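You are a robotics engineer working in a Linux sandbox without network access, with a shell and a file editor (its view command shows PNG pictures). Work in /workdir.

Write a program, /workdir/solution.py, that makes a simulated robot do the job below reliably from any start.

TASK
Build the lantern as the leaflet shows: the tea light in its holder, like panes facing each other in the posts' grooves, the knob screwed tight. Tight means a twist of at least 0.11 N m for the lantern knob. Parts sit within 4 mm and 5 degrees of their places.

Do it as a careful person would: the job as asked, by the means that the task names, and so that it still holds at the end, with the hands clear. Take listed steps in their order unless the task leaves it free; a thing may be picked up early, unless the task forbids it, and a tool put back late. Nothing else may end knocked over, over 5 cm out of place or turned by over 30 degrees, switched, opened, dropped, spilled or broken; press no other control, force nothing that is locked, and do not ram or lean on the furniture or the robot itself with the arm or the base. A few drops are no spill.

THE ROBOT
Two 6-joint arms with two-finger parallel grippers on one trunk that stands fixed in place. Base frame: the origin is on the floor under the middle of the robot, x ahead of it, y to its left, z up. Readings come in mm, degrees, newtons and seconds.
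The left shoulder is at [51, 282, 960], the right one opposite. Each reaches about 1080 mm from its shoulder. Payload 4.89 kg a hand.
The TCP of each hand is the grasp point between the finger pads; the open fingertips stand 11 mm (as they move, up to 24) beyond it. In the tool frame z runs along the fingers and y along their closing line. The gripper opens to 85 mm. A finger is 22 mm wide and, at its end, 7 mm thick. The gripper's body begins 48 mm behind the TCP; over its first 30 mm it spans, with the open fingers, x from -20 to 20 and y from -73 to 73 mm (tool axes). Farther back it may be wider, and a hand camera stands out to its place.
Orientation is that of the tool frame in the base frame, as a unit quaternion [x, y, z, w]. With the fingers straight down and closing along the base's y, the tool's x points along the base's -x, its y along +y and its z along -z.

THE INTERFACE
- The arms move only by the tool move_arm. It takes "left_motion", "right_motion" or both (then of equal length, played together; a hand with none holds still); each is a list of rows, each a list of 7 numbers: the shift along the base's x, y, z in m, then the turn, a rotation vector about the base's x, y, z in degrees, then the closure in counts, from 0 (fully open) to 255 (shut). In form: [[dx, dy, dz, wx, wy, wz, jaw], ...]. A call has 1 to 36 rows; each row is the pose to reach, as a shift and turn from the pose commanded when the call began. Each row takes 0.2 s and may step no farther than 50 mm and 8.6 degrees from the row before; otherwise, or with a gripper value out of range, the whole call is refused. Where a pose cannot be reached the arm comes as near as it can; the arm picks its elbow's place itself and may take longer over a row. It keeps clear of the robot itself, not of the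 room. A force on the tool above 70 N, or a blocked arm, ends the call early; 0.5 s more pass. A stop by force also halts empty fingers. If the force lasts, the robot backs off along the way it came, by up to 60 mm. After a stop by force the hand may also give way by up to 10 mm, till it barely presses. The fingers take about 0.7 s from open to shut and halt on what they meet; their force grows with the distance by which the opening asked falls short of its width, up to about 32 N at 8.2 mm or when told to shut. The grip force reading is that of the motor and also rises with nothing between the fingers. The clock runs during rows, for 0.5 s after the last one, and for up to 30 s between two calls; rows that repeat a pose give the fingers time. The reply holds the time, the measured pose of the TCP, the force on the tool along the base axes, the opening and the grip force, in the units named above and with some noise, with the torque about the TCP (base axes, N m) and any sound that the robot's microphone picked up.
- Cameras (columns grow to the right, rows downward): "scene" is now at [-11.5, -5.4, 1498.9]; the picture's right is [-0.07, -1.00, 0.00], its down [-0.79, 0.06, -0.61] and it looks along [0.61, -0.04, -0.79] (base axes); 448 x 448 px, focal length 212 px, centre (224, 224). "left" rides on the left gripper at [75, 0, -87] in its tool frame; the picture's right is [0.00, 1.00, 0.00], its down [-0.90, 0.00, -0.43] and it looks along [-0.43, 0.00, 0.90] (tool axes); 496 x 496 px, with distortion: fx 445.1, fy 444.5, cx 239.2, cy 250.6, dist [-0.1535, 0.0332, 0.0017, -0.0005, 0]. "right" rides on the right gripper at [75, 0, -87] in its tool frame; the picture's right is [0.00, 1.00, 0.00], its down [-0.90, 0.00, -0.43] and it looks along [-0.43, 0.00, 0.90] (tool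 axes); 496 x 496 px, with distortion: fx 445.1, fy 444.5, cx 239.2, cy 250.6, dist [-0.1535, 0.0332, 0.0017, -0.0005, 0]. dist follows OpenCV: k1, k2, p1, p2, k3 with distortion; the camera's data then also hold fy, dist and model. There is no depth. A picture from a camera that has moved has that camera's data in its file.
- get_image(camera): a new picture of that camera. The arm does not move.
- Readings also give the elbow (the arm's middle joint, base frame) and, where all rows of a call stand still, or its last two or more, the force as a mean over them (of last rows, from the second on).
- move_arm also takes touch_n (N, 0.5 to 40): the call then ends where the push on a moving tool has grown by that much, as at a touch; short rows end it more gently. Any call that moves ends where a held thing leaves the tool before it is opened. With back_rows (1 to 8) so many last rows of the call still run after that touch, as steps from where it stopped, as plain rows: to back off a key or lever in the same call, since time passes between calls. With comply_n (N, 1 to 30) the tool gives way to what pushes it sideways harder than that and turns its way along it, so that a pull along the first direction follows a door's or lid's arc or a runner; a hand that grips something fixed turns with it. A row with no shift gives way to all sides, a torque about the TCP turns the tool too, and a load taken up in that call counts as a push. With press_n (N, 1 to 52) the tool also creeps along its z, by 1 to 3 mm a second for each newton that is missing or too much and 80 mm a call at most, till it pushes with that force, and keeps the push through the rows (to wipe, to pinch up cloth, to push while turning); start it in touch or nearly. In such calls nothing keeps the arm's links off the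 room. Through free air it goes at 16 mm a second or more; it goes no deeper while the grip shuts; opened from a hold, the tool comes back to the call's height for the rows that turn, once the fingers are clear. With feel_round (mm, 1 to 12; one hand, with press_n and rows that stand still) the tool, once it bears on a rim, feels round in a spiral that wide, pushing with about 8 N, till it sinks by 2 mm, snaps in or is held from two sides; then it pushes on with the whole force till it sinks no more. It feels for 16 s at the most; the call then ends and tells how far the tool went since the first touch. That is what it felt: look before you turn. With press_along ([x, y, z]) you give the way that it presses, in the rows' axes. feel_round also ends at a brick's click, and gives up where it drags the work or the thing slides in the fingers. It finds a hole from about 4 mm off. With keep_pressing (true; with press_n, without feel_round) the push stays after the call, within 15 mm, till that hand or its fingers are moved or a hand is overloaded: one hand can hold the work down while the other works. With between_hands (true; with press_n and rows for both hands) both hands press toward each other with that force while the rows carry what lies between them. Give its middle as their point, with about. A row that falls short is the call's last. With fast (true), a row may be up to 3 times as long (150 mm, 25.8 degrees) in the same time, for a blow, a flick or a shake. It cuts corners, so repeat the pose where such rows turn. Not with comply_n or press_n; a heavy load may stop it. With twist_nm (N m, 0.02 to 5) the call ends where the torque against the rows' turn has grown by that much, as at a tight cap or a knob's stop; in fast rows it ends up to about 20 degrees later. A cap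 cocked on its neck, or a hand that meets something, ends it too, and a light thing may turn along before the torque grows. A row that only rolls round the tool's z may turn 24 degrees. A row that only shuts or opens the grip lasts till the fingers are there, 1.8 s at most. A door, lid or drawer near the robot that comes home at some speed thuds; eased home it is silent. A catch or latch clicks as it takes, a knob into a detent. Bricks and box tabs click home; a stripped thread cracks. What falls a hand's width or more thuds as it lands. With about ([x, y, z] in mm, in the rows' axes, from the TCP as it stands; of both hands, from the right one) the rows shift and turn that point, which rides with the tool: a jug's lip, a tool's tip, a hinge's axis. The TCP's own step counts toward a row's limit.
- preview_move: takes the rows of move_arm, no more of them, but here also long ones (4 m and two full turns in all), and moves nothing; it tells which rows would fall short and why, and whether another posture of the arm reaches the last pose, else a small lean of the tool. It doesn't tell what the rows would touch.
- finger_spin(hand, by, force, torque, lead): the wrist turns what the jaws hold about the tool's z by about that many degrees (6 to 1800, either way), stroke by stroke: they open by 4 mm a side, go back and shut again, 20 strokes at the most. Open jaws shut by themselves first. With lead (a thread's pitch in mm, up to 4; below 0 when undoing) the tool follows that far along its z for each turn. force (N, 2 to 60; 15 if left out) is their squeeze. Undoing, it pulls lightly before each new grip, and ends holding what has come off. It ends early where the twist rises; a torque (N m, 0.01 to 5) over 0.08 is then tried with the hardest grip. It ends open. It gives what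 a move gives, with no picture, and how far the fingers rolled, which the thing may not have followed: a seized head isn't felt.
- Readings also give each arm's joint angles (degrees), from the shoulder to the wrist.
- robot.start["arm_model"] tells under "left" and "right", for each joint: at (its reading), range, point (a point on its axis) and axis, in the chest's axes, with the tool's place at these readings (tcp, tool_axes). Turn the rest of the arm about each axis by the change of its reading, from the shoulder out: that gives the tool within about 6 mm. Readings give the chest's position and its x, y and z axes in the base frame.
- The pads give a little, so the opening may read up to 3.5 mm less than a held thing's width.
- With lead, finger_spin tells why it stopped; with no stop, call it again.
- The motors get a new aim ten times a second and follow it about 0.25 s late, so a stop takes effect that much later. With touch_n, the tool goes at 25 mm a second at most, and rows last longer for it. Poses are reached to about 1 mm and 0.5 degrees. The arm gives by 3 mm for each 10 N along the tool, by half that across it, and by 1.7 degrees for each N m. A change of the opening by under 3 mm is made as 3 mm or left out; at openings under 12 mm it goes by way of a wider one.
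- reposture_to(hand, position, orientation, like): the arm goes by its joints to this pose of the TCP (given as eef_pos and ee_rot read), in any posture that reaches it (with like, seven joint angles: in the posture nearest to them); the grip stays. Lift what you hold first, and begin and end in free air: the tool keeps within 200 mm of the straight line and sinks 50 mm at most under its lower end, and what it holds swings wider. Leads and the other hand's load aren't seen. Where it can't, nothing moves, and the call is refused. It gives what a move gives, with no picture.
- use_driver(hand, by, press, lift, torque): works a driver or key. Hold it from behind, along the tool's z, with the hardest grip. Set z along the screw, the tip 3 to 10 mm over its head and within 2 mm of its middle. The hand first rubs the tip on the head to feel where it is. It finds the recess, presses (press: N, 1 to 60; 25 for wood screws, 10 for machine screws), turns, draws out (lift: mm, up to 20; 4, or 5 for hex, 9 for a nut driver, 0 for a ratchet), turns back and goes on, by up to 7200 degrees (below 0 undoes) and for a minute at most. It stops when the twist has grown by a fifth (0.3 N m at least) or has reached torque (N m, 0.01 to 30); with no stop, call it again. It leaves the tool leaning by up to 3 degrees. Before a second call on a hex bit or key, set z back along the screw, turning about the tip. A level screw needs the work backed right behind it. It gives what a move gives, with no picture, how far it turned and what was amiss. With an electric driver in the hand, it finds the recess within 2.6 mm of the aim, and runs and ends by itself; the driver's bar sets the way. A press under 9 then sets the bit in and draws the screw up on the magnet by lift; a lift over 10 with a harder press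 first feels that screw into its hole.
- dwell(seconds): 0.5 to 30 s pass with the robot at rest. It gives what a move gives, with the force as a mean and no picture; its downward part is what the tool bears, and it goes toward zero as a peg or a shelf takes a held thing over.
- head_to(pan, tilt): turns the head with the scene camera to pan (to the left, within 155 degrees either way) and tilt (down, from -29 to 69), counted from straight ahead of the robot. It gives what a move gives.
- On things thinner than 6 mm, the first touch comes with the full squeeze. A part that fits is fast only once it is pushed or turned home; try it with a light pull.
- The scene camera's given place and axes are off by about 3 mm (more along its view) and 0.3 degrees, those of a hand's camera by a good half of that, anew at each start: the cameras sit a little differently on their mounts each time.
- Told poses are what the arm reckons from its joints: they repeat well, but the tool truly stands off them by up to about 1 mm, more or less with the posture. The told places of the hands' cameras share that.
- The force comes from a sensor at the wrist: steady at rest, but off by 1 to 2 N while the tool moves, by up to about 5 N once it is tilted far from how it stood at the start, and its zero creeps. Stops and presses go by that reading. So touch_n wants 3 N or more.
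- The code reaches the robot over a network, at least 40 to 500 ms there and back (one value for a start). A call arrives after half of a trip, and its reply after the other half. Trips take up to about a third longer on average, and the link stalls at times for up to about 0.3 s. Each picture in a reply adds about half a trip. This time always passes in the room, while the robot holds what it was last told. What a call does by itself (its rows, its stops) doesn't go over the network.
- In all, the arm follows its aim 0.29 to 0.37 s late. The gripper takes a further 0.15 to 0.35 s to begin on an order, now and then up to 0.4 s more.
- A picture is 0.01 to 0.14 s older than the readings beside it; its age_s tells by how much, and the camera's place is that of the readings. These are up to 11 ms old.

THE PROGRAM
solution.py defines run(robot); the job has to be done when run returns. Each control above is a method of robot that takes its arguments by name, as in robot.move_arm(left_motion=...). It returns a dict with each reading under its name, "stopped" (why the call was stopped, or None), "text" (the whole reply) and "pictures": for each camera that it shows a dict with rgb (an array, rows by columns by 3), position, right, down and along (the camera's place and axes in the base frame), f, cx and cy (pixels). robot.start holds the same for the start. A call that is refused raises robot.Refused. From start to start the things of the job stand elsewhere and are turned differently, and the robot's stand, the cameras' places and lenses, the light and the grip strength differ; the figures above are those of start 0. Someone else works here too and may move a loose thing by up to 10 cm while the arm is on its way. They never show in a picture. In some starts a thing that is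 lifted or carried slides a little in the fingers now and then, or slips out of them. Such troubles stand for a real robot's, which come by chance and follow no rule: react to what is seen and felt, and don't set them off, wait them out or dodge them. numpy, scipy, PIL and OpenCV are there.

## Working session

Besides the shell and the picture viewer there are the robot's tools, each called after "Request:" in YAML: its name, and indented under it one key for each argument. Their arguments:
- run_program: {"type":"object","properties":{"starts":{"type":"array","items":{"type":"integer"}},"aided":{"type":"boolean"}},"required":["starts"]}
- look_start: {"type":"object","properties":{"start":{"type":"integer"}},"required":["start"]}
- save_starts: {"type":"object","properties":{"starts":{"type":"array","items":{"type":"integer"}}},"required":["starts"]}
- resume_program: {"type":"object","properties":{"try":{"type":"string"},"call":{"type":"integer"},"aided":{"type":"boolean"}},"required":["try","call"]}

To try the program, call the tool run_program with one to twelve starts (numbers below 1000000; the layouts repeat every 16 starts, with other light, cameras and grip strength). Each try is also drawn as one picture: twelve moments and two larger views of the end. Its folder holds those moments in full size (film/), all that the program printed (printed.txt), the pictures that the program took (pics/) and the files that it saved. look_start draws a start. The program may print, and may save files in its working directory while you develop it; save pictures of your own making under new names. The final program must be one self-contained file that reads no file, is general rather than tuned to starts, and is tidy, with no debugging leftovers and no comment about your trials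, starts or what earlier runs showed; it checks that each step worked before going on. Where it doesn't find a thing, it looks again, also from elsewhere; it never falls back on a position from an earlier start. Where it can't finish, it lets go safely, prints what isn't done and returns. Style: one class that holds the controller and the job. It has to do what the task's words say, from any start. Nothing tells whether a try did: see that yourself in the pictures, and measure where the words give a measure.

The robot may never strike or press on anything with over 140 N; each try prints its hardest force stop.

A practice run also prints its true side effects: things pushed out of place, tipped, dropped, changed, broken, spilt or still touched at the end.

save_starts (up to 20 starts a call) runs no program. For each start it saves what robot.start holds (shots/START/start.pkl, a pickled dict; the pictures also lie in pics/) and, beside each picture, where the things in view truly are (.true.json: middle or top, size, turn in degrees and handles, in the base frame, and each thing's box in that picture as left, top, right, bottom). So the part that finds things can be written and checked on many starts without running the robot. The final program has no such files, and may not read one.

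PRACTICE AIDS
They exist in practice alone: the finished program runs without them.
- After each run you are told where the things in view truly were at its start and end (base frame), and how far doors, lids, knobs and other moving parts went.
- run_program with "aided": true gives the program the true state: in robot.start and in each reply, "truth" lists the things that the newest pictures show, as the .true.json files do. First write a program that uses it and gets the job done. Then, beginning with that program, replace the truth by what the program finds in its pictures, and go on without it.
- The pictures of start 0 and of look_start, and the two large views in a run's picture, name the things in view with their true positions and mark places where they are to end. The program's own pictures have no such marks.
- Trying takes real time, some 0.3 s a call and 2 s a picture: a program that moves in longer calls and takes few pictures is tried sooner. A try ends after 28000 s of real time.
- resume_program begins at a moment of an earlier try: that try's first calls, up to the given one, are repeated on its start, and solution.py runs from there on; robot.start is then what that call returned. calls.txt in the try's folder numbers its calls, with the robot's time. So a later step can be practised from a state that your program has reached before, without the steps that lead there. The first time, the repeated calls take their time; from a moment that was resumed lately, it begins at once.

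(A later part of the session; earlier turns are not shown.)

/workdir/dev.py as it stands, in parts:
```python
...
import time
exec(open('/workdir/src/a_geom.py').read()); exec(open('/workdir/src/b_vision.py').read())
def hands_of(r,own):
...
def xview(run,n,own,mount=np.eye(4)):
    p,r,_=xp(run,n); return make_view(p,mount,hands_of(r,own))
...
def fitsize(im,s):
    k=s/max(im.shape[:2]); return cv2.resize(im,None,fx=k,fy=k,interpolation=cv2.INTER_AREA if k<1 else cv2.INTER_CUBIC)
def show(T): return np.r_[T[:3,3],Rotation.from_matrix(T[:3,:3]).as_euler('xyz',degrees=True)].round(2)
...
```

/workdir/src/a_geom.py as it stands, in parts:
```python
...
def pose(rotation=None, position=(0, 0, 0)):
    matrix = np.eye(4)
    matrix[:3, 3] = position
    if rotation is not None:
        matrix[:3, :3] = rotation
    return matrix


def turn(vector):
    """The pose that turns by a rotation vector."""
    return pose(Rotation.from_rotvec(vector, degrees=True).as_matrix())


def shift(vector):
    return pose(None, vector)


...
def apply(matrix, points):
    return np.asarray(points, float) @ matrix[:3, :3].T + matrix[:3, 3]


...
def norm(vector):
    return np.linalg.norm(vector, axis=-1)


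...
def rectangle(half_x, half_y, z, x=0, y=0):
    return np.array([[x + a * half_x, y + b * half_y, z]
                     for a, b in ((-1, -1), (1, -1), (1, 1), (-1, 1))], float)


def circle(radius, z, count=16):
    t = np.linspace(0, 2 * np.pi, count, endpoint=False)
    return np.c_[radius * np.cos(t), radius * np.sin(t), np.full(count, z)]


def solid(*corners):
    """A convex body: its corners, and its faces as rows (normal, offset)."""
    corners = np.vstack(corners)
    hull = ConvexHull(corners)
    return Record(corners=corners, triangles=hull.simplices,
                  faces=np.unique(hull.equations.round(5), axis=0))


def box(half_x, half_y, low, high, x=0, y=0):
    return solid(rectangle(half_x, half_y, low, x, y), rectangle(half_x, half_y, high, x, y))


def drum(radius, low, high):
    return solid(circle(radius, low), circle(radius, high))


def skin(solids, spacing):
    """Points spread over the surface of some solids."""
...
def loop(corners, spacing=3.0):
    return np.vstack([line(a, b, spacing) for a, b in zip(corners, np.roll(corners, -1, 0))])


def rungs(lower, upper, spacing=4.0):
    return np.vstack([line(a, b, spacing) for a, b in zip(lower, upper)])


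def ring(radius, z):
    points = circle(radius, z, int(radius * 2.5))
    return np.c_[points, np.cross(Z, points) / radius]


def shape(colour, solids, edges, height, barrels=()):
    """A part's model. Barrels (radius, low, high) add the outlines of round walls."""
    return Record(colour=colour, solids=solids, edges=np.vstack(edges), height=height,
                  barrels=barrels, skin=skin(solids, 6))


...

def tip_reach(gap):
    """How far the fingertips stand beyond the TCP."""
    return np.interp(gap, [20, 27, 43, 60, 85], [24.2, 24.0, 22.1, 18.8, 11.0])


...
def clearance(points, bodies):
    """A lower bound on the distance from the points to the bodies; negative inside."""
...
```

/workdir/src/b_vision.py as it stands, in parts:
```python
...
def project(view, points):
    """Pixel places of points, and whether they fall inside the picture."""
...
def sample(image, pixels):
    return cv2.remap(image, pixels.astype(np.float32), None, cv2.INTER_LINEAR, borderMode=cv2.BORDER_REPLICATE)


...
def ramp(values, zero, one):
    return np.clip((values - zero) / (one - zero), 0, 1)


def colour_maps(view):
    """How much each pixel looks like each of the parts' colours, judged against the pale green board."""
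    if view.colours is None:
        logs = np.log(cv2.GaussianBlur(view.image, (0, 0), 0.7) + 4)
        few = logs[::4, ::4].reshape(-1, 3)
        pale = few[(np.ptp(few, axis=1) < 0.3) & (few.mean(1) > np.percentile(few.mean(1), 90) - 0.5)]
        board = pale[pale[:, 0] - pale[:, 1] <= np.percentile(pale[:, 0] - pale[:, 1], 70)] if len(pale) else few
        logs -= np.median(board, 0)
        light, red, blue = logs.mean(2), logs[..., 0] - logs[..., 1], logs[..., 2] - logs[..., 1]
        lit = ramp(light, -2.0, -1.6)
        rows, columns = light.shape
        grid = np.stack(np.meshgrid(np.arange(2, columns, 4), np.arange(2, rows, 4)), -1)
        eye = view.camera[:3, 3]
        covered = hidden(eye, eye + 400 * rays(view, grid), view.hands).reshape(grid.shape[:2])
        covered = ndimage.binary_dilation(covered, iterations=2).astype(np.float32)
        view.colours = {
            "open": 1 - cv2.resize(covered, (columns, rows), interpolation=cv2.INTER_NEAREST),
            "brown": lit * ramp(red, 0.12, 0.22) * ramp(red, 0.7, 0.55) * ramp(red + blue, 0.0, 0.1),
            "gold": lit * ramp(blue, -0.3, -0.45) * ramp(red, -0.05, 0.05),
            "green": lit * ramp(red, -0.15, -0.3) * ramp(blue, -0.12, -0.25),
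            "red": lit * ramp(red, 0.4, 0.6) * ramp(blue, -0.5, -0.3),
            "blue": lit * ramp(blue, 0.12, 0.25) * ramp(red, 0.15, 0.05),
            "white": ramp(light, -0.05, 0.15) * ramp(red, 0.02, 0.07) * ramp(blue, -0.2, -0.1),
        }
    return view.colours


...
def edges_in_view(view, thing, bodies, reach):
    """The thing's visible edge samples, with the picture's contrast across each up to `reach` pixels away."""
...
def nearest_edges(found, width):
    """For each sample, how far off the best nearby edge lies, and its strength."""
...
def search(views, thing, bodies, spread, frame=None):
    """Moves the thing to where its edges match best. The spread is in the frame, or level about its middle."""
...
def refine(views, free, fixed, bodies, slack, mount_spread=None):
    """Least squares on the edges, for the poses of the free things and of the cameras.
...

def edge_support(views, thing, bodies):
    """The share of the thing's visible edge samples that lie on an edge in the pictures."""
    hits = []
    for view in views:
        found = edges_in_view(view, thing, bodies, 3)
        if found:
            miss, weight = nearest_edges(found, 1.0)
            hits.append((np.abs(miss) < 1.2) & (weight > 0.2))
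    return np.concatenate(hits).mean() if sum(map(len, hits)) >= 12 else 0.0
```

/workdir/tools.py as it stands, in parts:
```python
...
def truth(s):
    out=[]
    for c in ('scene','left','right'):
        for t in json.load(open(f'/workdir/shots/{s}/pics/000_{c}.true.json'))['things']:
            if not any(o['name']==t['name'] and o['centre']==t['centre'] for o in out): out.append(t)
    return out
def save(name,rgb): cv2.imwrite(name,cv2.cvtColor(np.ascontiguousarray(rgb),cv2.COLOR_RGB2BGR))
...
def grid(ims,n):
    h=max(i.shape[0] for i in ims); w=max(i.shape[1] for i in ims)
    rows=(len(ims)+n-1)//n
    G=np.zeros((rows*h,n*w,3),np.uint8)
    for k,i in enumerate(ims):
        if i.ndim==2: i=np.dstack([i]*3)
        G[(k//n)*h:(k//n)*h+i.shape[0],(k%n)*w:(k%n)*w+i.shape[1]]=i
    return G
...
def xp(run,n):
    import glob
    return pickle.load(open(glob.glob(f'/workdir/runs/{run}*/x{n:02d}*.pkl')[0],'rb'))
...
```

```bash
cd /workdir && cat e3.py && ls runs/004_start16 runs/004_start16/film runs/002_start0 && python3 -c "
from tools import *
for t in truth(0): print(t)
ims=[xp('004_start16',n)[0]['rgb'][::-1,::-1] for n in (1,3,5,2,4,6)]
save('tmp/a.png',cv2.resize(grid(ims,3),None,fx=.8,fy=.8,interpolation=cv2.INTER_AREA))
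"
```

```text
def both(b,pl,pr,Rl,Rr):
    rl=b.rows('left',pl,Rl); rr=b.rows('right',pr,Rr)
    n=max(len(rl),len(rr)); rl+=[rl[-1]]*(n-len(rl)); rr+=[rr[-1]]*(n-len(rr))
    b.r=b.robot.move_arm(left_motion=rl,right_motion=rr)
    if b.r['stopped']: print(b.r['stopped'])
def run(robot):
    b=B(robot)
    R=ry(10)@DOWN
    for yl,yr in ((360,-120),(200,-290),(40,-460)):
        both(b,[650,yl,1130],[650,yr,1130],R,R)
        b.pic('left'); b.pic('right')
runs/002_start0:
calls.txt
film
film.png
pics
printed.txt
solution.py
x01_leaf.pkl
x02_leaf.pkl
x03_leaf.pkl
x04_leaf.pkl
x05_leaf.pkl
x06_base.pkl
x07_base.pkl
x08_frame.pkl
x09_roof.pkl
x10_roof.pkl
x11_knob.pkl
x12_light.pkl
x13_posts.pkl
x14_posts.pkl
x15_panes.pkl
x16_panes.pkl
x17_holder.pkl

runs/004_start16:
calls.txt
film
film.png
pics
printed.txt
solution.py
x01_left.pkl
x02_right.pkl
x03_left.pkl
x04_right.pkl
x05_left.pkl
x06_right.pkl

runs/004_start16/film:
00_0s.png
01_0s.png
02_0s.png
03_5s.png
04_5s.png
05_5s.png
06_5s.png
07_5s.png
08_5s.png
09_7s.png
10_7s.png
11_7s.png
{'name': 'tea light holder', 'centre': [766.0, 12.0, 776.0], 'size': [44.0, 44.0, 15.0], 'yaw': -65.0, 'tilt': 0, 'foot_top_z': [769.0, 784.0], 'box': [204, 185, 213, 193]}
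{'name': 'battery tea light', 'centre': [745.0, -235.0, 790.0], 'size': [38.0, 38.0, 42.0], 'yaw': -90.0, 'tilt': 0, 'foot_top_z': [769.0, 811.0], 'box': [255, 185, 263, 193]}
{'name': 'lantern post', 'centre': [655.0, 55.0, 836.0], 'size': [18.0, 18.0, 135.0], 'yaw': 0.0, 'tilt': 0, 'foot_top_z': [769.0, 904.0], 'box': [195, 184, 202, 206]}
{'name': 'lantern post', 'centre': [655.0, 110.0, 836.0], 'size': [18.0, 18.0, 135.0], 'yaw': -90.0, 'tilt': 0, 'foot_top_z': [769.0, 904.0], 'box': [182, 185, 190, 207]}
{'name': 'lantern post', 'centre': [655.0, 165.0, 836.0], 'size': [18.0, 18.0, 135.0], 'yaw': 180.0, 'tilt': 0, 'foot_top_z': [769.0, 904.0], 'box': [168, 185, 178, 207]}
{'name': 'lantern post', 'centre': [655.0, 220.0, 836.0], 'size': [18.0, 18.0, 135.0], 'yaw': -90.0, 'tilt': 0, 'foot_top_z': [769.0, 904.0], 'box': [155, 186, 165, 208]}
{'name': 'berry pane', 'centre': [766.0, 235.0, 821.0], 'size': [90.0, 3.0, 105.0], 'yaw': -90.0, 'tilt': 1, 'foot_top_z': [769.0, 874.0], 'box': [148, 175, 171, 191]}
{'name': 'blue flower pane', 'centre': [766.0, 100.0, 821.0], 'size': [90.0, 3.0, 105.0], 'yaw': -90.0, 'tilt': 1, 'foot_top_z': [769.0, 874.0], 'box': [178, 174, 199, 189]}
{'name': 'berry pane', 'centre': [826.0, 100.0, 821.0], 'size': [90.0, 3.0, 105.0], 'yaw': -90.0, 'tilt': 1, 'foot_top_z': [769.0, 874.0], 'box': [179, 165, 200, 180]}
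{'name': 'blue flower pane', 'centre': [826.0, 235.0, 821.0], 'size': [90.0, 3.0, 105.0], 'yaw': -90.0, 'tilt': 1, 'foot_top_z': [769.0, 874.0], 'box': [150, 167, 173, 182]}
{'name': 'lantern top frame', 'centre': [657.0, -355.0, 777.0], 'size': [132.0, 132.0, 17.0], 'yaw': -90.0, 'tilt': 0, 'foot_top_z': [769.0, 786.0], 'box': [271, 190, 306, 214]}
{'name': 'lantern roof', 'centre': [906.0, -303.0, 802.0], 'size': [140.0, 140.0, 68.0], 'yaw': -30.0, 'tilt': 10, 'foot_top_z': [752.0, 853.0], 'box': [250, 162, 280, 178]}
{'name': 'lantern knob', 'centre': [851.0, -164.0, 783.0], 'size': [28.0, 28.0, 28.0], 'yaw': -115.0, 'tilt': 0, 'foot_top_z': [769.0, 797.0], 'box': [239, 172, 245, 179]}
{'name': 'lantern base', 'centre': [730.0, -100.0, 783.0], 'size': [132.0, 132.0, 28.0], 'yaw': -90.0, 'tilt': 0, 'foot_top_z': [769.0, 797.0], 'box': [218, 181, 248, 205]}
{'name': 'lantern work board', 'centre': [735.0, -100.0, 775.0], 'size': [840.0, 330.0, 31.0], 'yaw': -90.0, 'tilt': 0, 'foot_top_z': [760.0, 791.0], 'box': [139, 169, 328, 226]}
```

View /workdir/tmp/a.png

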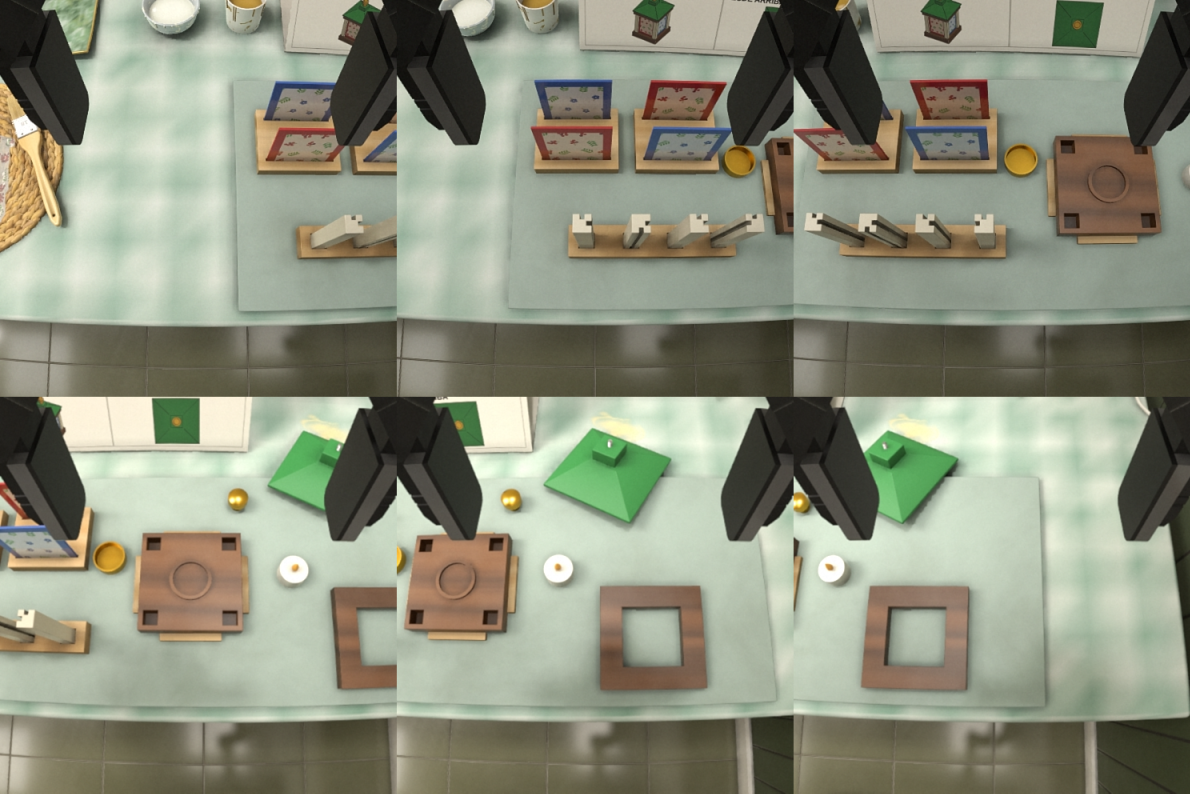

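```bash
cd /workdir && python3 reach.py | tail -16 && python3 - <<'E'
from tools import *
for s in (0,1,2,4,8):
    T=truth(s); b=[t for t in T if t['name']=='lantern base'][0]['centre']
    print(s,b)
    for t in T:
        if not any(k in t['name'] for k in ('lantern post','pane','lantern base','holder','tea light','knob','roof','frame')):
            print('   ',t['name'],np.array(t['centre'])-[b[0],b[1],0],t['size'],t['yaw'],t.get('foot_top_z'))
E
```

```text
0 [('knob', 731), ('roof', 757), ('light', 611), ('holder', 726)] 10 695 
1 [('knob', 817), ('roof', 769), ('light', 690), ('holder', 608)] 0 749 
2 [('knob', 792), ('roof', 721), ('light', 659), ('holder', 579)] 0 737 
3 [('knob', 729), ('roof', 776), ('light', 599), ('holder', 655)] 6 677 
4 [('knob', 768), ('roof', 699), ('light', 601), ('holder', 522)] 0 701 
5 [('knob', 720), ('roof', 622), ('light', 563), ('holder', 484)] 0 654 
6 [('knob', 830), ('roof', 800), ('light', 659), ('holder', 579)] 12 737 
7 [('knob', 874), ('roof', 815), ('light', 811), ('holder', 658)] 0 780 
8 [('knob', 836), ('roof', 833), ('light', 697), ('holder', 609)] 0 764 
9 [('knob', 729), ('roof', 730), ('light', 578), ('holder', 667)] 10 677 
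10 [('knob', 796), ('roof', 726), ('light', 614), ('holder', 594)] 0 758 
11 [('roof', 740), ('light', 580), ('holder', 531)] 0 695 
12 [('knob', 780), ('roof', 671), ('light', 611), ('holder', 531)] 0 695 
13 [('knob', 835), ('roof', 820), ('light', 863), ('holder', 613)] 11 780 
14 [('knob', 750), ('roof', 810), ('light', 611), ('holder', 556)] 1 695 
15 [('knob', 770), ('roof', 748), ('light', 611), ('holder', 585)] 0 695 
0 [730.0, -100.0, 783.0]
    lantern work board [  5.   0. 775.] [840.0, 330.0, 31.0] -90.0 [760.0, 791.0]
1 [830.0, -200.0, 783.0]
    lantern work board [  5.   0. 775.] [840.0, 330.0, 31.0] -90.0 [760.0, 791.0]
2 [780.0, -100.0, 783.0]
    lantern work board [  5.   0. 775.] [840.0, 330.0, 31.0] -90.0 [760.0, 791.0]
4 [680.0, 0.0, 783.0]
    lantern work board [  5.   0. 775.] [840.0, 330.0, 31.0] -90.0 [760.0, 791.0]
8 [830.0, -150.0, 783.0]
    lantern work board [  5.   0. 775.] [840.0, 330.0, 31.0] -90.0 [760.0, 791.0]
    34 mm flat brush [ 48. 702. 774.] [222.0, 34.0, 12.0] -155.0 [768.0, 780.0]
```

```bash
cd /workdir && python3 - <<'E'
import re
s=open('src/a_geom.py').read()
a=s.index('def shape(colour'); b=s.index('def tip_reach')
new='''def shape(colour, solids, edges, height, symmetry, barrels=(), painted=None):
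    """A part's model.

    It looks alike after each turn by `symmetry` degrees (0 if round). Barrels (radius, low, high)
    add the outlines of round walls; `painted` lists the solids that bear its colour, if not all do.
    """
    return Record(colour=colour, solids=solids, edges=np.vstack(edges), height=height, symmetry=symmetry,
                  barrels=barrels, skin=skin(solids, 6), paint=skin(painted or solids, 4))


SOCKETS = rectangle(50, 50, 0)
BASE_TOP, RING_TOP, SOCKET_FLOOR = 24.0, 28.0, 6.0
HOLDER, HOLDER_FLOOR, LIGHT = 15.0, 2.5, 23.6
POST, PANE, FRAME, POCKET = 135.0, 105.0, 17.0, 11.0
PLUG, EAVE, CAP_FOOT, CAP_TOP, STUD_TOP = 7.5, 12.0, 40.3, 57.6, 67.8
KNOB = 28.0


def post_shape():
    side = 8.85
    outline = np.array([(-side, -side), (side, -side), (side, -2.3), (4, -2.3), (4, 2.3), (side, 2.3),
                        (side, side), (2.3, side), (2.3, 4), (-2.3, 4), (-2.3, side), (-side, side)])
    low, high = (np.c_[outline, np.full(12, z)] for z in (0, POST))
    outer = np.abs(outline).max(1) == side
    edges = [loop(high, 1.5), loop(rectangle(side, side, 0), 2), rungs(low[outer], high[outer], 6)]
    return shape("white", [box(side, side, 0, POST)], edges, POST, 360)


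def pane_shape(colour):
    low, high = rectangle(45, 1.5, 0), rectangle(45, 1.5, PANE)
    border = [box(45, 1.5, PANE - 9, PANE), box(4, 1.5, 20, PANE, x=-41), box(4, 1.5, 20, PANE, x=41)]
    return shape(colour, [box(45, 1.5, 0, PANE)], [loop(low), loop(high), rungs(low, high)], PANE, 180,
                 painted=border)


SHAPES = {
    "base": shape("brown", [box(66, 66, 0, BASE_TOP)],
                  [loop(rectangle(65.85, 65.85, BASE_TOP), 4)]
                  + [loop(rectangle(9.5, 9.5, BASE_TOP, x, y), 2.5) for x, y, _ in SOCKETS], BASE_TOP, 90),
    "holder": shape("gold", [drum(22, 0, HOLDER)], [ring(22, HOLDER), ring(19.75, HOLDER), ring(22, 0)],
                    HOLDER, 0, [(22, 1, HOLDER - 1)]),
    "light": shape("white", [drum(18.9, 0, LIGHT), drum(4, LIGHT, 41)], [ring(18.85, LIGHT), ring(18.85, 0)],
                   LIGHT, 0, [(18.9, 1, LIGHT - 1)], [drum(18.9, 0, LIGHT)]),
    "post": post_shape(),
    "red pane": pane_shape("red"),
    "blue pane": pane_shape("blue"),
    "frame": shape("brown", [box(66, 14, 0, FRAME, y=s * 52) for s in (-1, 1)]
                   + [box(14, 66, 0, FRAME, x=s * 52) for s in (-1, 1)],
                   [loop(rectangle(half, half, z)) for half in (65.85, 38.1) for z in (0, FRAME)]
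                   + [rungs(rectangle(66, 66, 0), rectangle(66, 66, FRAME))], FRAME, 90),
    "roof": shape("green", [box(37, 37, 0, PLUG), box(18, 18, CAP_FOOT, CAP_TOP), drum(2.8, CAP_TOP, STUD_TOP),
                            solid(rectangle(70, 70, PLUG), rectangle(70, 70, EAVE), rectangle(18, 18, CAP_FOOT))],
                  [loop(rectangle(69.8, 69.8, EAVE), 4), loop(rectangle(69.8, 69.8, PLUG), 4),
                   loop(rectangle(17.8, 17.8, CAP_TOP), 2),
                   rungs(rectangle(17.8, 17.8, CAP_FOOT), rectangle(17.8, 17.8, CAP_TOP), 2)],
                  CAP_TOP, 90, [(2.8, CAP_TOP, STUD_TOP)]),
    "knob": shape("gold", [drum(9, 0, 11), solid(circle(9, 11), circle(14, 13), circle(14, 24.5), circle(9, KNOB))],
                  [ring(14, 24.5), ring(14, 13), ring(9, 0)], KNOB, 0, [(14, 13, 24.5), (9, 0, 11)]),
}


def part(kind, where):
    return Record(kind=kind, shape=SHAPES[kind], solids=SHAPES[kind].solids, pose=where)


def middle(thing):
    return apply(thing.pose, thing.shape.height / 2 * Z)


'''
open('src/a_geom.py','w').write(s[:a]+new+s[b:])
E
python3 - <<'E'
import os; os.chdir('/workdir')
from dev import *
ims=[]
for s in (16,17,19,22):
    v=xview(f'004_start{s}',5,'left'); m=colour_maps(v)
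    v2=xview(f'004_start{s}',4,'right'); m2=colour_maps(v2)
    for vv,mm in ((v,m),(v2,m2)):
        c=np.zeros((496,496,3))
        for k,col in dict(brown=(140,80,40),gold=(255,200,0),green=(0,200,0),red=(255,0,0),blue=(0,60,255),white=(255,255,255)).items():
            c+=mm[k][...,None]*np.array(col)
        c=c*mm['open'][...,None]+(1-mm['open'][...,None])*60
        ims+= [fitsize(vv.image.astype(np.uint8)[::-1,::-1].copy(),280),fitsize(np.clip(c,0,255).astype(np.uint8)[::-1,::-1].copy(),280)]
save('tmp/a.png',grid(ims,4))
E
python3 -c "
import os; os.chdir('/workdir')
from tools import *
p=xp('002',11)[0]; q=xp('003',1)[0]
import glob; print(sorted(glob.glob('runs/003*/x*')))
"
```

```text
['runs/003_start12/x01_grip_side.pkl', 'runs/003_start12/x02_grip_front.pkl', 'runs/003_start12/x03_grip_front.pkl', 'runs/003_start12/x04_grip_front.pkl', 'runs/003_start12/x05_frame_held.pkl', 'runs/003_start12/x06_frame_held.pkl', 'runs/003_start12/x07_frame_under.pkl', 'runs/003_start12/x08_frame_under.pkl', 'runs/003_start12/x09_roof.pkl', 'runs/003_start12/x10_roof_held.pkl', 'runs/003_start12/x11_roof_held.pkl', 'runs/003_start12/x12_roof_side.pkl', 'runs/003_start12/x13_roof_under.pkl', 'runs/003_start12/x14_knob_held.pkl', 'runs/003_start12/x15_knob_side.pkl', 'runs/003_start12/x16_knob_under.pkl']
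```

View /workdir/tmp/a.png

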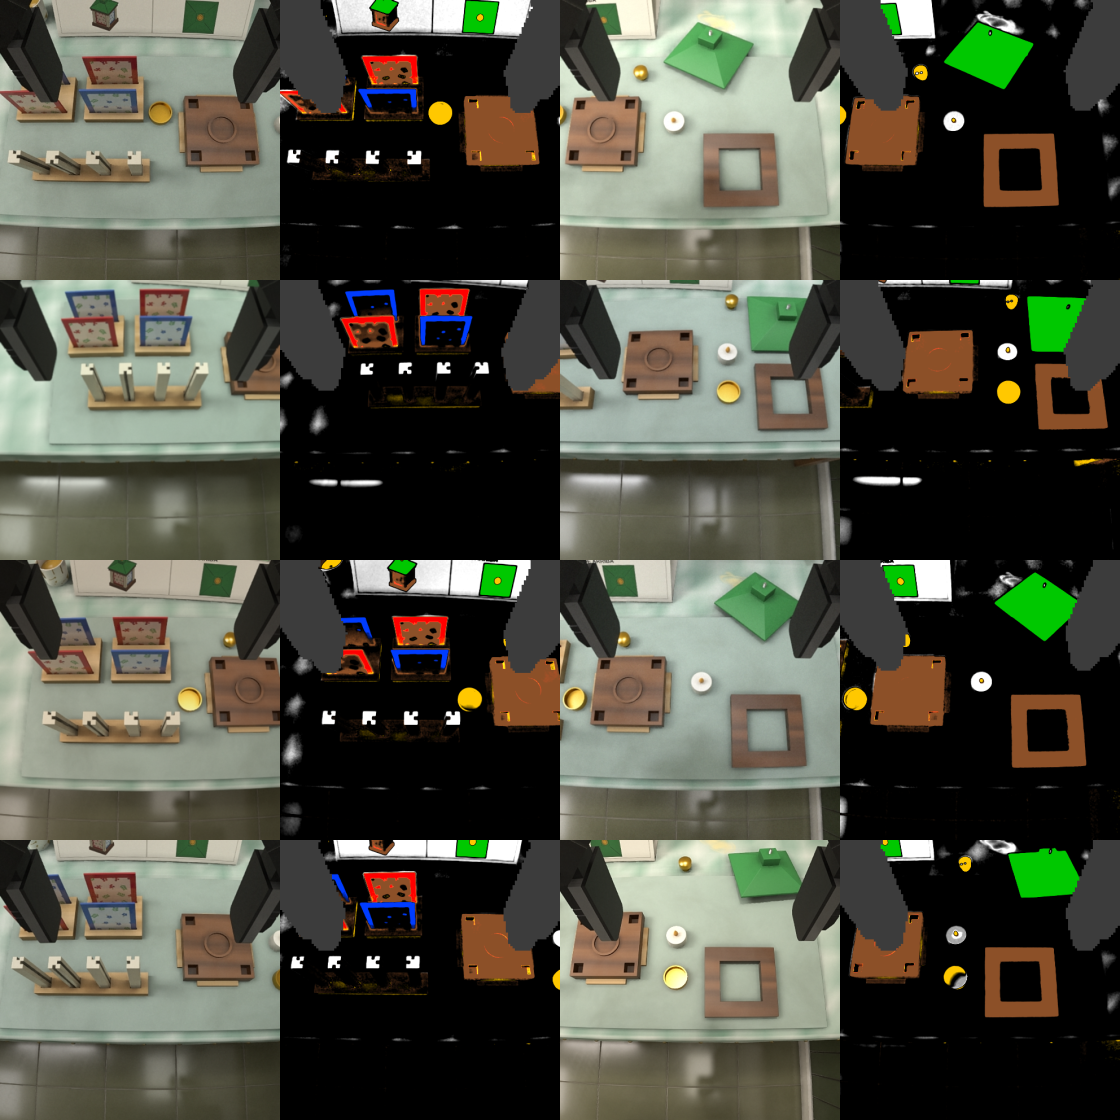

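```bash
cd /workdir && python3 - <<'E'
s=open('src/b_vision.py').read()
s=s.replace('''            "gold": lit * ramp(blue, -0.3, -0.45) * ramp(red, -0.05, 0.05),''','''            "gold": np.maximum(lit * ramp(blue, -0.3, -0.45) * ramp(red, -0.05, 0.05), glare * ramp(blue, -0.1, -0.2)),''')
s=s.replace('''        lit = ramp(light, -2.0, -1.6)
''','''        lit, glare = ramp(light, -2.0, -1.6), ramp(view.image[..., 0], 235, 250)
''')
a=s.index('def edge_support')
s=s[:a]+'''def edge_support(views, thing, bodies):
    """The share of the thing's visible edge samples that lie on an edge in the pictures."""
    hits = []
    for view in views:
        found = edges_in_view(view, thing, bodies, 3)
        if found:
            miss, weight = nearest_edges(found, 1.0)
            hits.append(ramp(np.abs(miss), 1.6, 0.8) * ramp(weight, 0.05, 0.25))
    return np.concatenate(hits).mean() if sum(map(len, hits)) >= 12 else 0.0


# ---------------------------------------------------------------- finding parts

CELL = 3.0


def colour_at(views, colour, points):
    """How much a grid of points has the colour, as a mean over the views that show each."""
    total, count = 0, 0
    for view in views:
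        pixels, inside = project(view, points)
        maps = colour_maps(view)
        seen = inside * sample(maps["open"], pixels)
        total, count = total + seen * sample(maps[colour], pixels), count + seen
    return (total / np.maximum(count, 0.5)).astype(np.float32), (count > 0.5).astype(np.float32)


def colour_matches(views, kind, rest, floor, centre, half, count):
    """The poses on a floor, within `half` of a centre, where the colours best suit a part resting so."""
    model = SHAPES[kind]
    points = apply(rest, model.paint)
    if model.colour == "white":
        points = points[points[:, 2] > points[:, 2].max() - 2]
    layers = np.rint((points[:, 2] - points[:, 2].max()) / 20)
    heights = {layer: points[layers == layer, 2].mean() for layer in np.unique(layers)}
    size = int(norm(points[:, :2]).max() / CELL) + 6
    axes = [np.arange(c - h - size * CELL, c + h + size * CELL, CELL) for c, h in zip(centre, half)]
    grid = np.stack(np.meshgrid(*axes, 0.0, indexing="ij"), -1)[:, :, 0]
    planes = {layer: colour_at(views, model.colour, grid + (floor + z) * Z) for layer, z in heights.items()}
    widest = max(heights, key=lambda layer: (np.ptp(points[layers == layer, :2], axis=0).sum().round(-1), layer))

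    def blend(layer, mask):
        return np.array([cv2.filter2D(plane, -1, mask.astype(np.float32)) for plane in planes[layer]])

    period = model.symmetry if rest[2, 2] > 0.9 else 180
    yaws = np.arange(0, period, 7.5) if size > 12 else [0]
    scores = []
    for yaw in yaws:
        cells = np.rint(apply(turn(yaw * Z), points)[:, :2] / CELL).astype(int) + size
        masks = {layer: np.zeros((2 * size + 1,) * 2, bool) for layer in heights}
        for layer, mask in masks.items():
            mask[tuple(cells[layers == layer].T)] = True
        apart = ndimage.distance_transform_edt(~np.any(list(masks.values()), 0)) * CELL
        on, seen = sum(blend(layer, mask) for layer, mask in masks.items())
        off, around = blend(widest, (apart > 5) & (apart < 13))
        scores.append(on / np.maximum(seen, 0.5 * sum(map(np.sum, masks.values()))) - off / np.maximum(around, 1))
    best, which = np.max(scores, 0), np.argmax(scores, 0)
    peaks = np.argwhere((best == ndimage.maximum_filter(best, 7)) & (best > 0.25))
    peaks = sorted(map(tuple, peaks), key=lambda cell: -best[cell])[:count]
    return [(best[cell], shift(grid[cell] + floor * Z) @ turn(yaws[which[cell]] * Z) @ rest) for cell in peaks]


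def loose_spread(thing):
    """How far a roughly placed part may be off. Wide parts may rest aslant on the board's edge."""
    if thing.kind == "roof":
        return np.array([7, 7, 7, 8, 8, 5.0])
    return np.array([4, 4, 5, 1.5, 1.5, 5 if thing.shape.symmetry else 1e-3])


def settle(views, thing, bodies, spread, slack=(1.0, 0.15)):
    """Fits a part to the views and returns how well it fits. A post is tried with its grooves each way."""
    search(views, thing, bodies, spread)
    refine([Record(**vars(view)) for view in views], [(thing, spread, None)], [], bodies, slack)
    return edge_support(views, thing, bodies)


def orient_post(views, thing, bodies):
    """Finds which way a post and its grooves are turned."""
    start, trials = thing.pose, []
    for roll in range(0, 360, 30):
        thing.pose = start @ turn(roll * Z)
        search(views, thing, bodies, np.array([3, 3, 2, 0.5, 0.5, 10]), shift(apply(start, POST * Z)))
        trials.append((edge_support(views, thing, bodies), thing.pose))
    thing.pose = max(trials, key=lambda trial: trial[0])[1]


def overlap(thing, others):
    return clearance(apply(thing.pose, thing.shape.skin), others) < -0.7 or any(
        norm(middle(thing) - middle(other)) < 14 for other in others)


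def detect(views, kind, count, known, floor, centre, half, rest=np.eye(4)):
    """Up to `count` parts of a kind that the views show, apart from the known bodies."""
    found = []
    for colour, where in colour_matches(views, kind, rest, floor, centre, half, 2 * count + 3):
        thing = part(kind, where)
        showing = [view for view in views if project(view, middle(thing))[1]]
        if not showing or any(norm(middle(thing) - middle(other)) < 14 for other in known):
            continue
        if kind == "post":
            orient_post(showing, thing, known)
        support = settle(showing, thing, known, loose_spread(thing))
        thing.merit = colour + support
        LOG.append((kind, round(colour,2), round(support,2), show(thing.pose)))
        if support > 0.45 and not overlap(thing, known):
            found.append(thing)
    chosen = []
    for thing in sorted(found, key=lambda thing: -thing.merit):
        if len(chosen) < count and not overlap(thing, chosen):
            chosen.append(thing)
    return chosen
'''
open('src/b_vision.py','w').write(s)
E
cat > t3.py <<'E'
from dev import *
import sys, dev
LOG=dev.LOG=[]
N={'base':'lantern base','frame':'lantern top frame','roof':'lantern roof','holder':'tea light holder','light':'battery tea light','knob':'lantern knob','post':'lantern post','red pane':'berry pane','blue pane':'blue flower pane'}
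C={'post':4,'red pane':2,'blue pane':2}
for s in map(int,sys.argv[2:]):
    views=[xview(f'004_start{s}',n,'left' if n%2 else 'right') for n in range(1,7)]
    T=truth(s-16); known=[]; out=[]; t0=time.time()
    for kind in N:
        LOG.clear()
        c=(750,-100) if not known else known[0].pose[:2,3]+[40,0]
        th=detect(views,kind,C.get(kind,1),known,769,c,(250,450))
        if sys.argv[1]=='v':
            for l in LOG: print('    ',l)
        known+=th
        if len(th)<C.get(kind,1): out.append(f'MISSING {kind}')
        for t in th:
            tt=[x for x in T if x['name']==N[kind]]
            if not tt: continue
            m=apply(t.pose,[0,0,tt[0]['size'][2]/2])
            x=min(tt,key=lambda x:norm(m-x['centre'])); d=m-x['centre']
            sym=t.shape.symmetry
            dy=((show(t.pose)[5]-x['yaw']+sym/2)%sym-sym/2) if sym else 0
            if norm(d)>3 or abs(dy)>2 or t.merit<1.2: out.append(f'{kind} {d.round(1)} {dy:.0f} m{t.merit:.2f}')
    print(s,round(time.time()-t0,1),out)
E
python3 t3.py v 16
```

```text
     ('base', np.float64(0.88), np.float64(0.84), array([ 729.82, -100.01,  769.48,   -0.1 ,    0.09,   -0.19]))
     ('base', np.float64(0.64), np.float64(0.49), array([ 656.33, -353.99,  764.17,   -1.27,   -0.48,   -0.29]))
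     ('base', np.float64(0.31), np.float64(0.25), array([ 656.03, -316.8 ,  765.94,   -0.18,   -0.42,   -0.26]))
     ('base', np.float64(0.31), np.float64(0.3), array([ 689.16, -354.37,  763.4 ,   -1.51,    0.32,   -0.14]))
     ('base', np.float64(0.29), np.float64(0.26), array([ 653.59, -390.54,  774.36,    1.47,   -0.84,    0.02]))
     ('frame', np.float64(0.92), np.float64(0.87), array([ 656.44, -353.96,  771.23,   -0.95,    0.34,   -0.31]))
     ('frame', np.float64(0.28), np.float64(0.53), array([ 689.5 , -354.14,  770.52,   -1.18,    0.18,   -0.26]))
     ('frame', np.float64(0.27), np.float64(0.62), array([ 625.16, -353.9 ,  769.92,   -1.03,    0.17,   -0.2 ]))
     ('frame', np.float64(0.27), np.float64(0.44), array([ 656.15, -387.34,  772.8 ,    0.52,   -0.03,   -0.25]))
     ('roof', np.float64(0.88), np.float64(0.85), array([ 901.3 , -302.81,  767.45,    8.62,    5.07,   60.43]))Traceback (most recent call last):
  File "/workdir/t3.py", line 12, in <module>
    th=detect(views,kind,C.get(kind,1),known,769,c,(250,450))
  File "<string>", line 306, in detect
  File "<string>", line 268, in colour_matches
    return _wrapreduction(a, np.maximum, 'max', axis, None, out,
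                          keepdims=keepdims, initial=initial, where=where)
    return ufunc.reduce(obj, axis, dtype, out, **passkwargs)
           ~~~~~~~~~~~~^^^^^^^^^^^^^^^^^^^^^^^^^^^^^^^^^^^^^
ValueError: zero-size array to reduction operation maximum which has no identity
```

```bash
cd /workdir && sed -i 's/yaws = np.arange(0, period, 7.5) if size > 12 else \[0\]/yaws = np.arange(0, period, 7.5) if period and size > 12 else [0]/' src/b_vision.py && sed -i 's/round(colour,2), round(support,2)/round(float(colour),2), round(float(support),2)/' src/b_vision.py && python3 t3.py v 16 | tail -32 | cut -c1-130; python3 t3.py q 17 18 19 20 21 22 23 24 25 26 27
```

```text
     ('light', 0.79, 0.86, array([ 744.57, -234.46,  771.78,   -0.13,   -0.85,   -0.  ]))
     ('light', 0.53, 0.24, array([ 958.19, -355.95,  766.81,   -1.01,   -0.3 ,    0.01]))
     ('light', 0.47, 0.45, array([1024.26,  390.36,  768.02,    0.09,   -0.42,   -0.  ]))
     ('light', 0.44, 0.35, array([ 956.87, -165.1 ,  769.92,    0.01,   -0.77,    0.  ]))
     ('light', 0.39, 0.31, array([958.27, -21.77, 772.9 ,   0.62,  -2.16,  -0.02]))
     ('knob', 0.73, 0.81, array([ 852.45, -163.  ,  766.89,    0.14,    0.19,    0.  ]))
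     ('knob', 0.35, 0.61, array([1036.11,  301.73,  766.45,   -1.16,   -0.25,    0.01]))
     ('knob', 0.29, 0.25, array([ 970.41, -325.29,  762.86,   -0.56,   -0.98,    0.01]))
     ('post', 0.66, 0.37, array([ 736.82,  330.21,  766.12,    1.93,   -4.9 , -126.97]))
     ('post', 0.66, 0.89, array([654.92, 162.43, 769.93,   0.41,   0.1 , 179.82]))
     ('post', 0.63, 0.38, array([782.85, 332.34, 767.64,   3.55,   0.94, 160.48]))
     ('post', 0.62, 0.85, array([655.55, 110.74, 770.02,   0.32,   0.76, -89.78]))
     ('post', 0.56, 0.78, array([655.18,  53.99, 769.85,  -0.06,  -0.15,   0.05]))
     ('post', 0.48, 0.87, array([654.85, 219.24, 769.24,   0.03,   0.15, -89.97]))
     ('post', 0.47, 0.36, array([ 861.78, -526.51,  771.45,   -0.42,   -1.  ,   -0.5 ]))
     ('post', 0.47, 0.15, array([678.64, 354.32, 771.58,   1.84,  -0.13,  39.83]))
     ('post', 0.45, 0.29, array([ 850.02, -143.03,  770.89,   -0.83,   -2.09,  -17.15]))
     ('post', 0.45, 0.53, array([ 872.89, -303.51,  772.65,   -4.08,   -0.9 ,  -26.23]))
     ('post', 0.42, 0.17, array([ 701.56, -252.89,  762.94,    0.31,    1.57, -178.66]))
     ('red pane', 0.69, 0.91, array([823.04,  98.39, 769.61,   2.68,   0.06,  89.8 ]))
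     ('red pane', 0.66, 0.87, array([768.81, 233.37, 775.38,  -2.14,   0.25,  89.85]))
     ('red pane', 0.42, 0.47, array([791.23,  55.44, 761.28,   0.7 ,  -0.85,   0.87]))
     ('red pane', 0.4, 0.26, array([723.99, 195.41, 763.37,  -1.03,  -0.  , 175.54]))
     ('red pane', 0.4, 0.51, array([795.72, 166.93, 776.63,   0.  ,   0.12, 133.09]))
     ('red pane', 0.32, 0.43, array([791.59, 124.11, 768.21,  -1.2 ,  -1.47,  23.04]))
     ('red pane', 0.32, 0.47, array([784.87,  78.59, 772.81,   0.3 ,   1.31, 145.27]))
     ('blue pane', 0.61, 0.86, array([823.63, 233.49, 770.14,   2.04,  -0.  ,  89.75]))
     ('blue pane', 0.55, 0.91, array([767.79,  98.73, 778.49,  -2.34,   0.04,  89.88]))
     ('blue pane', 0.35, 0.51, array([795.97, 186.09, 766.97,  -0.79,  -0.82,  -0.79]))
     ('blue pane', 0.28, 0.25, array([725.37,  54.23, 761.38,   0.32,   1.54,   2.67]))
     ('blue pane', 0.25, 0.52, array([792.41, 261.41, 770.89,   0.52,   1.19,  15.93]))
16 22.2 ['frame [-0.5  1.2  2.7] -0 m1.79', 'red pane [ 0.9 -1.4  6.8] -0 m1.54', 'blue pane [-0.3 -1.2  9.9] -0 m1.46']
17 22.5 ['light [ 2.7  1.  -2.4] 0 m1.69', 'knob [ 2.8  0.9 -1.9] 0 m1.64', 'red pane [4.2 1.8 0.6] 1 m1.26', 'blue pane [ 2.3  1.2 -1.9] -0 m1.43', 'blue pane [ 3.1  2.1 -0.3] 0 m1.28']
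18 22.0 ['knob [ 1.6  0.4 -3.2] 0 m1.66', 'red pane [  0.3   0.7 -11.5] 0 m1.53', 'blue pane [0.3 0.7 9.3] 0 m1.63']
19 18.7 ['base [-0.1  3.1  1.5] -0 m1.77', 'frame [-0.4  2.7  4. ] -0 m1.76', 'holder [-0.9 -0.1  5.7] 0 m1.44', 'light [ 0.5  3.1 -0.6] 0 m1.55', 'post [-0.5 -0.9  8.2] -1 m1.31', 'red pane [ 2.6 -2.7  5.6] -0 m1.49', 'red pane [ 4.2 -3.6  3.9] -1 m1.35', 'blue pane [ 1.1 -2.7  1.4] -0 m1.44', 'blue pane [ 3.6 -3.1  3. ] -1 m1.29']
20 18.8 ['base [ 3.1 -2.1 -0.9] 0 m1.53', 'frame [-1.  -4.4  1.1] 0 m1.73', 'holder [ 1.  -3.7 -9.8] 0 m1.57', 'light [ 2.1 -1.  -1.9] 0 m1.40', 'knob [-1.7 -3.  -2.7] 0 m1.42', 'post [ 2.7 -2.2 -0.2] -0 m1.38', 'post [ 2.6  1.  -1.4] -0 m1.35', 'red pane [ 4.  -0.6  4.9] -0 m1.62', 'red pane [4.1 0.5 2. ] 1 m1.54', 'blue pane [ 4.5 -0.2  3.9] 0 m1.51', 'blue pane [ 4.  -0.6  2.8] 0 m1.39']
21 19.1 ['light [ 0.2 -2.3 -2.5] 0 m1.35', 'post [ 1.6 -3.7 -4.9] -0 m1.40', 'post [ 0.4 -4.2  6.5] -0 m1.32', 'post [ 0.8 -2.9 -3.8] 90 m1.25', 'post [275.3 149.4  -2.4] 24 m1.24', 'red pane [ 3.6 -4.6 -1.5] -0 m1.55', 'red pane [ 2.9 -3.1 -3.7] 0 m1.43', 'blue pane [ 2.1 -4.   0.7] -0 m1.37', 'blue pane [ 2.4 -4.3 -1. ] -0 m1.32']
22 21.3 ['frame [ 0.6 -0.8  3.3] -0 m1.86', 'roof [-13.3  -3.4   4.3] 1 m1.43', 'knob [ 3.  -1.5 -1.3] 0 m1.61', 'red pane [-0.3 -1.7  5.9] -0 m1.59', 'red pane [-0.3 -2.6 -1.7] -0 m1.51', 'blue pane [-0.5 -1.9  6. ] -0 m1.62']
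23 21.5 ['knob [ 3.8  0.5 -4.2] 0 m1.66', 'red pane [2.  1.7 4.7] 0 m1.67', 'blue pane [1.9 1.5 5.1] 1 m1.49']
24 20.6 ['roof [-0.5 -3.4 -2. ] -1 m1.86', 'light [-0.  -2.6 -2.5] 0 m1.61', 'knob [ 1.2 -3.4 -3.2] 0 m1.50', 'post [-1.1 -3.2  0.7] 1 m1.44', 'post [-2.4 -3.5  0.1] 1 m1.40', 'post [-3.9 -3.1  3.5] 0 m1.39', 'red pane [-1.4 -3.4  0.3] -0 m1.61', 'red pane [ 0.7 -3.5  1.3] -0 m1.29', 'blue pane [-1.1 -3.2 -0.4] -0 m1.61', 'blue pane [-0.9 -3.3  1.5] -0 m1.38']
25 18.5 ['roof [-7.  -1.9 -6.5] -0 m1.54', 'light [-0.1 -0.5 -3.8] 0 m1.57', 'knob [ 0.8 -0.8 -6. ] 0 m1.52', 'post [-2.1 -1.4 -2.3] -0 m1.49', 'post [-1.  -1.4 -3.4] -0 m1.33', 'red pane [-1.5 -0.3  6.1] 0 m1.58']
26 20.6 ['frame [1.  2.2 2.5] -0 m1.87', 'roof [1.8 3.3 0.1] -0 m1.80', 'holder [0.8 2.1 2.2] 0 m1.65', 'post [0.6 2.  2.6] 0 m1.52', 'post [0.4 1.9 2.3] 1 m1.51', 'post [0.5 2.1 2.4] 0 m1.50', 'red pane [4.3 1.9 4.2] 0 m1.64', 'red pane [2.5 1.8 0.7] 0 m1.44', 'blue pane [  1.1   1.6 -11. ] 0 m1.45', 'blue pane [2.2 1.8 1. ] 0 m1.41']
27 19.0 ['post [141.3 114.1   1. ] -90 m1.15', 'red pane [ 0.7 -0.2  6.5] -0 m1.51', 'blue pane [-0.   0.1  7.8] -0 m1.43']
```

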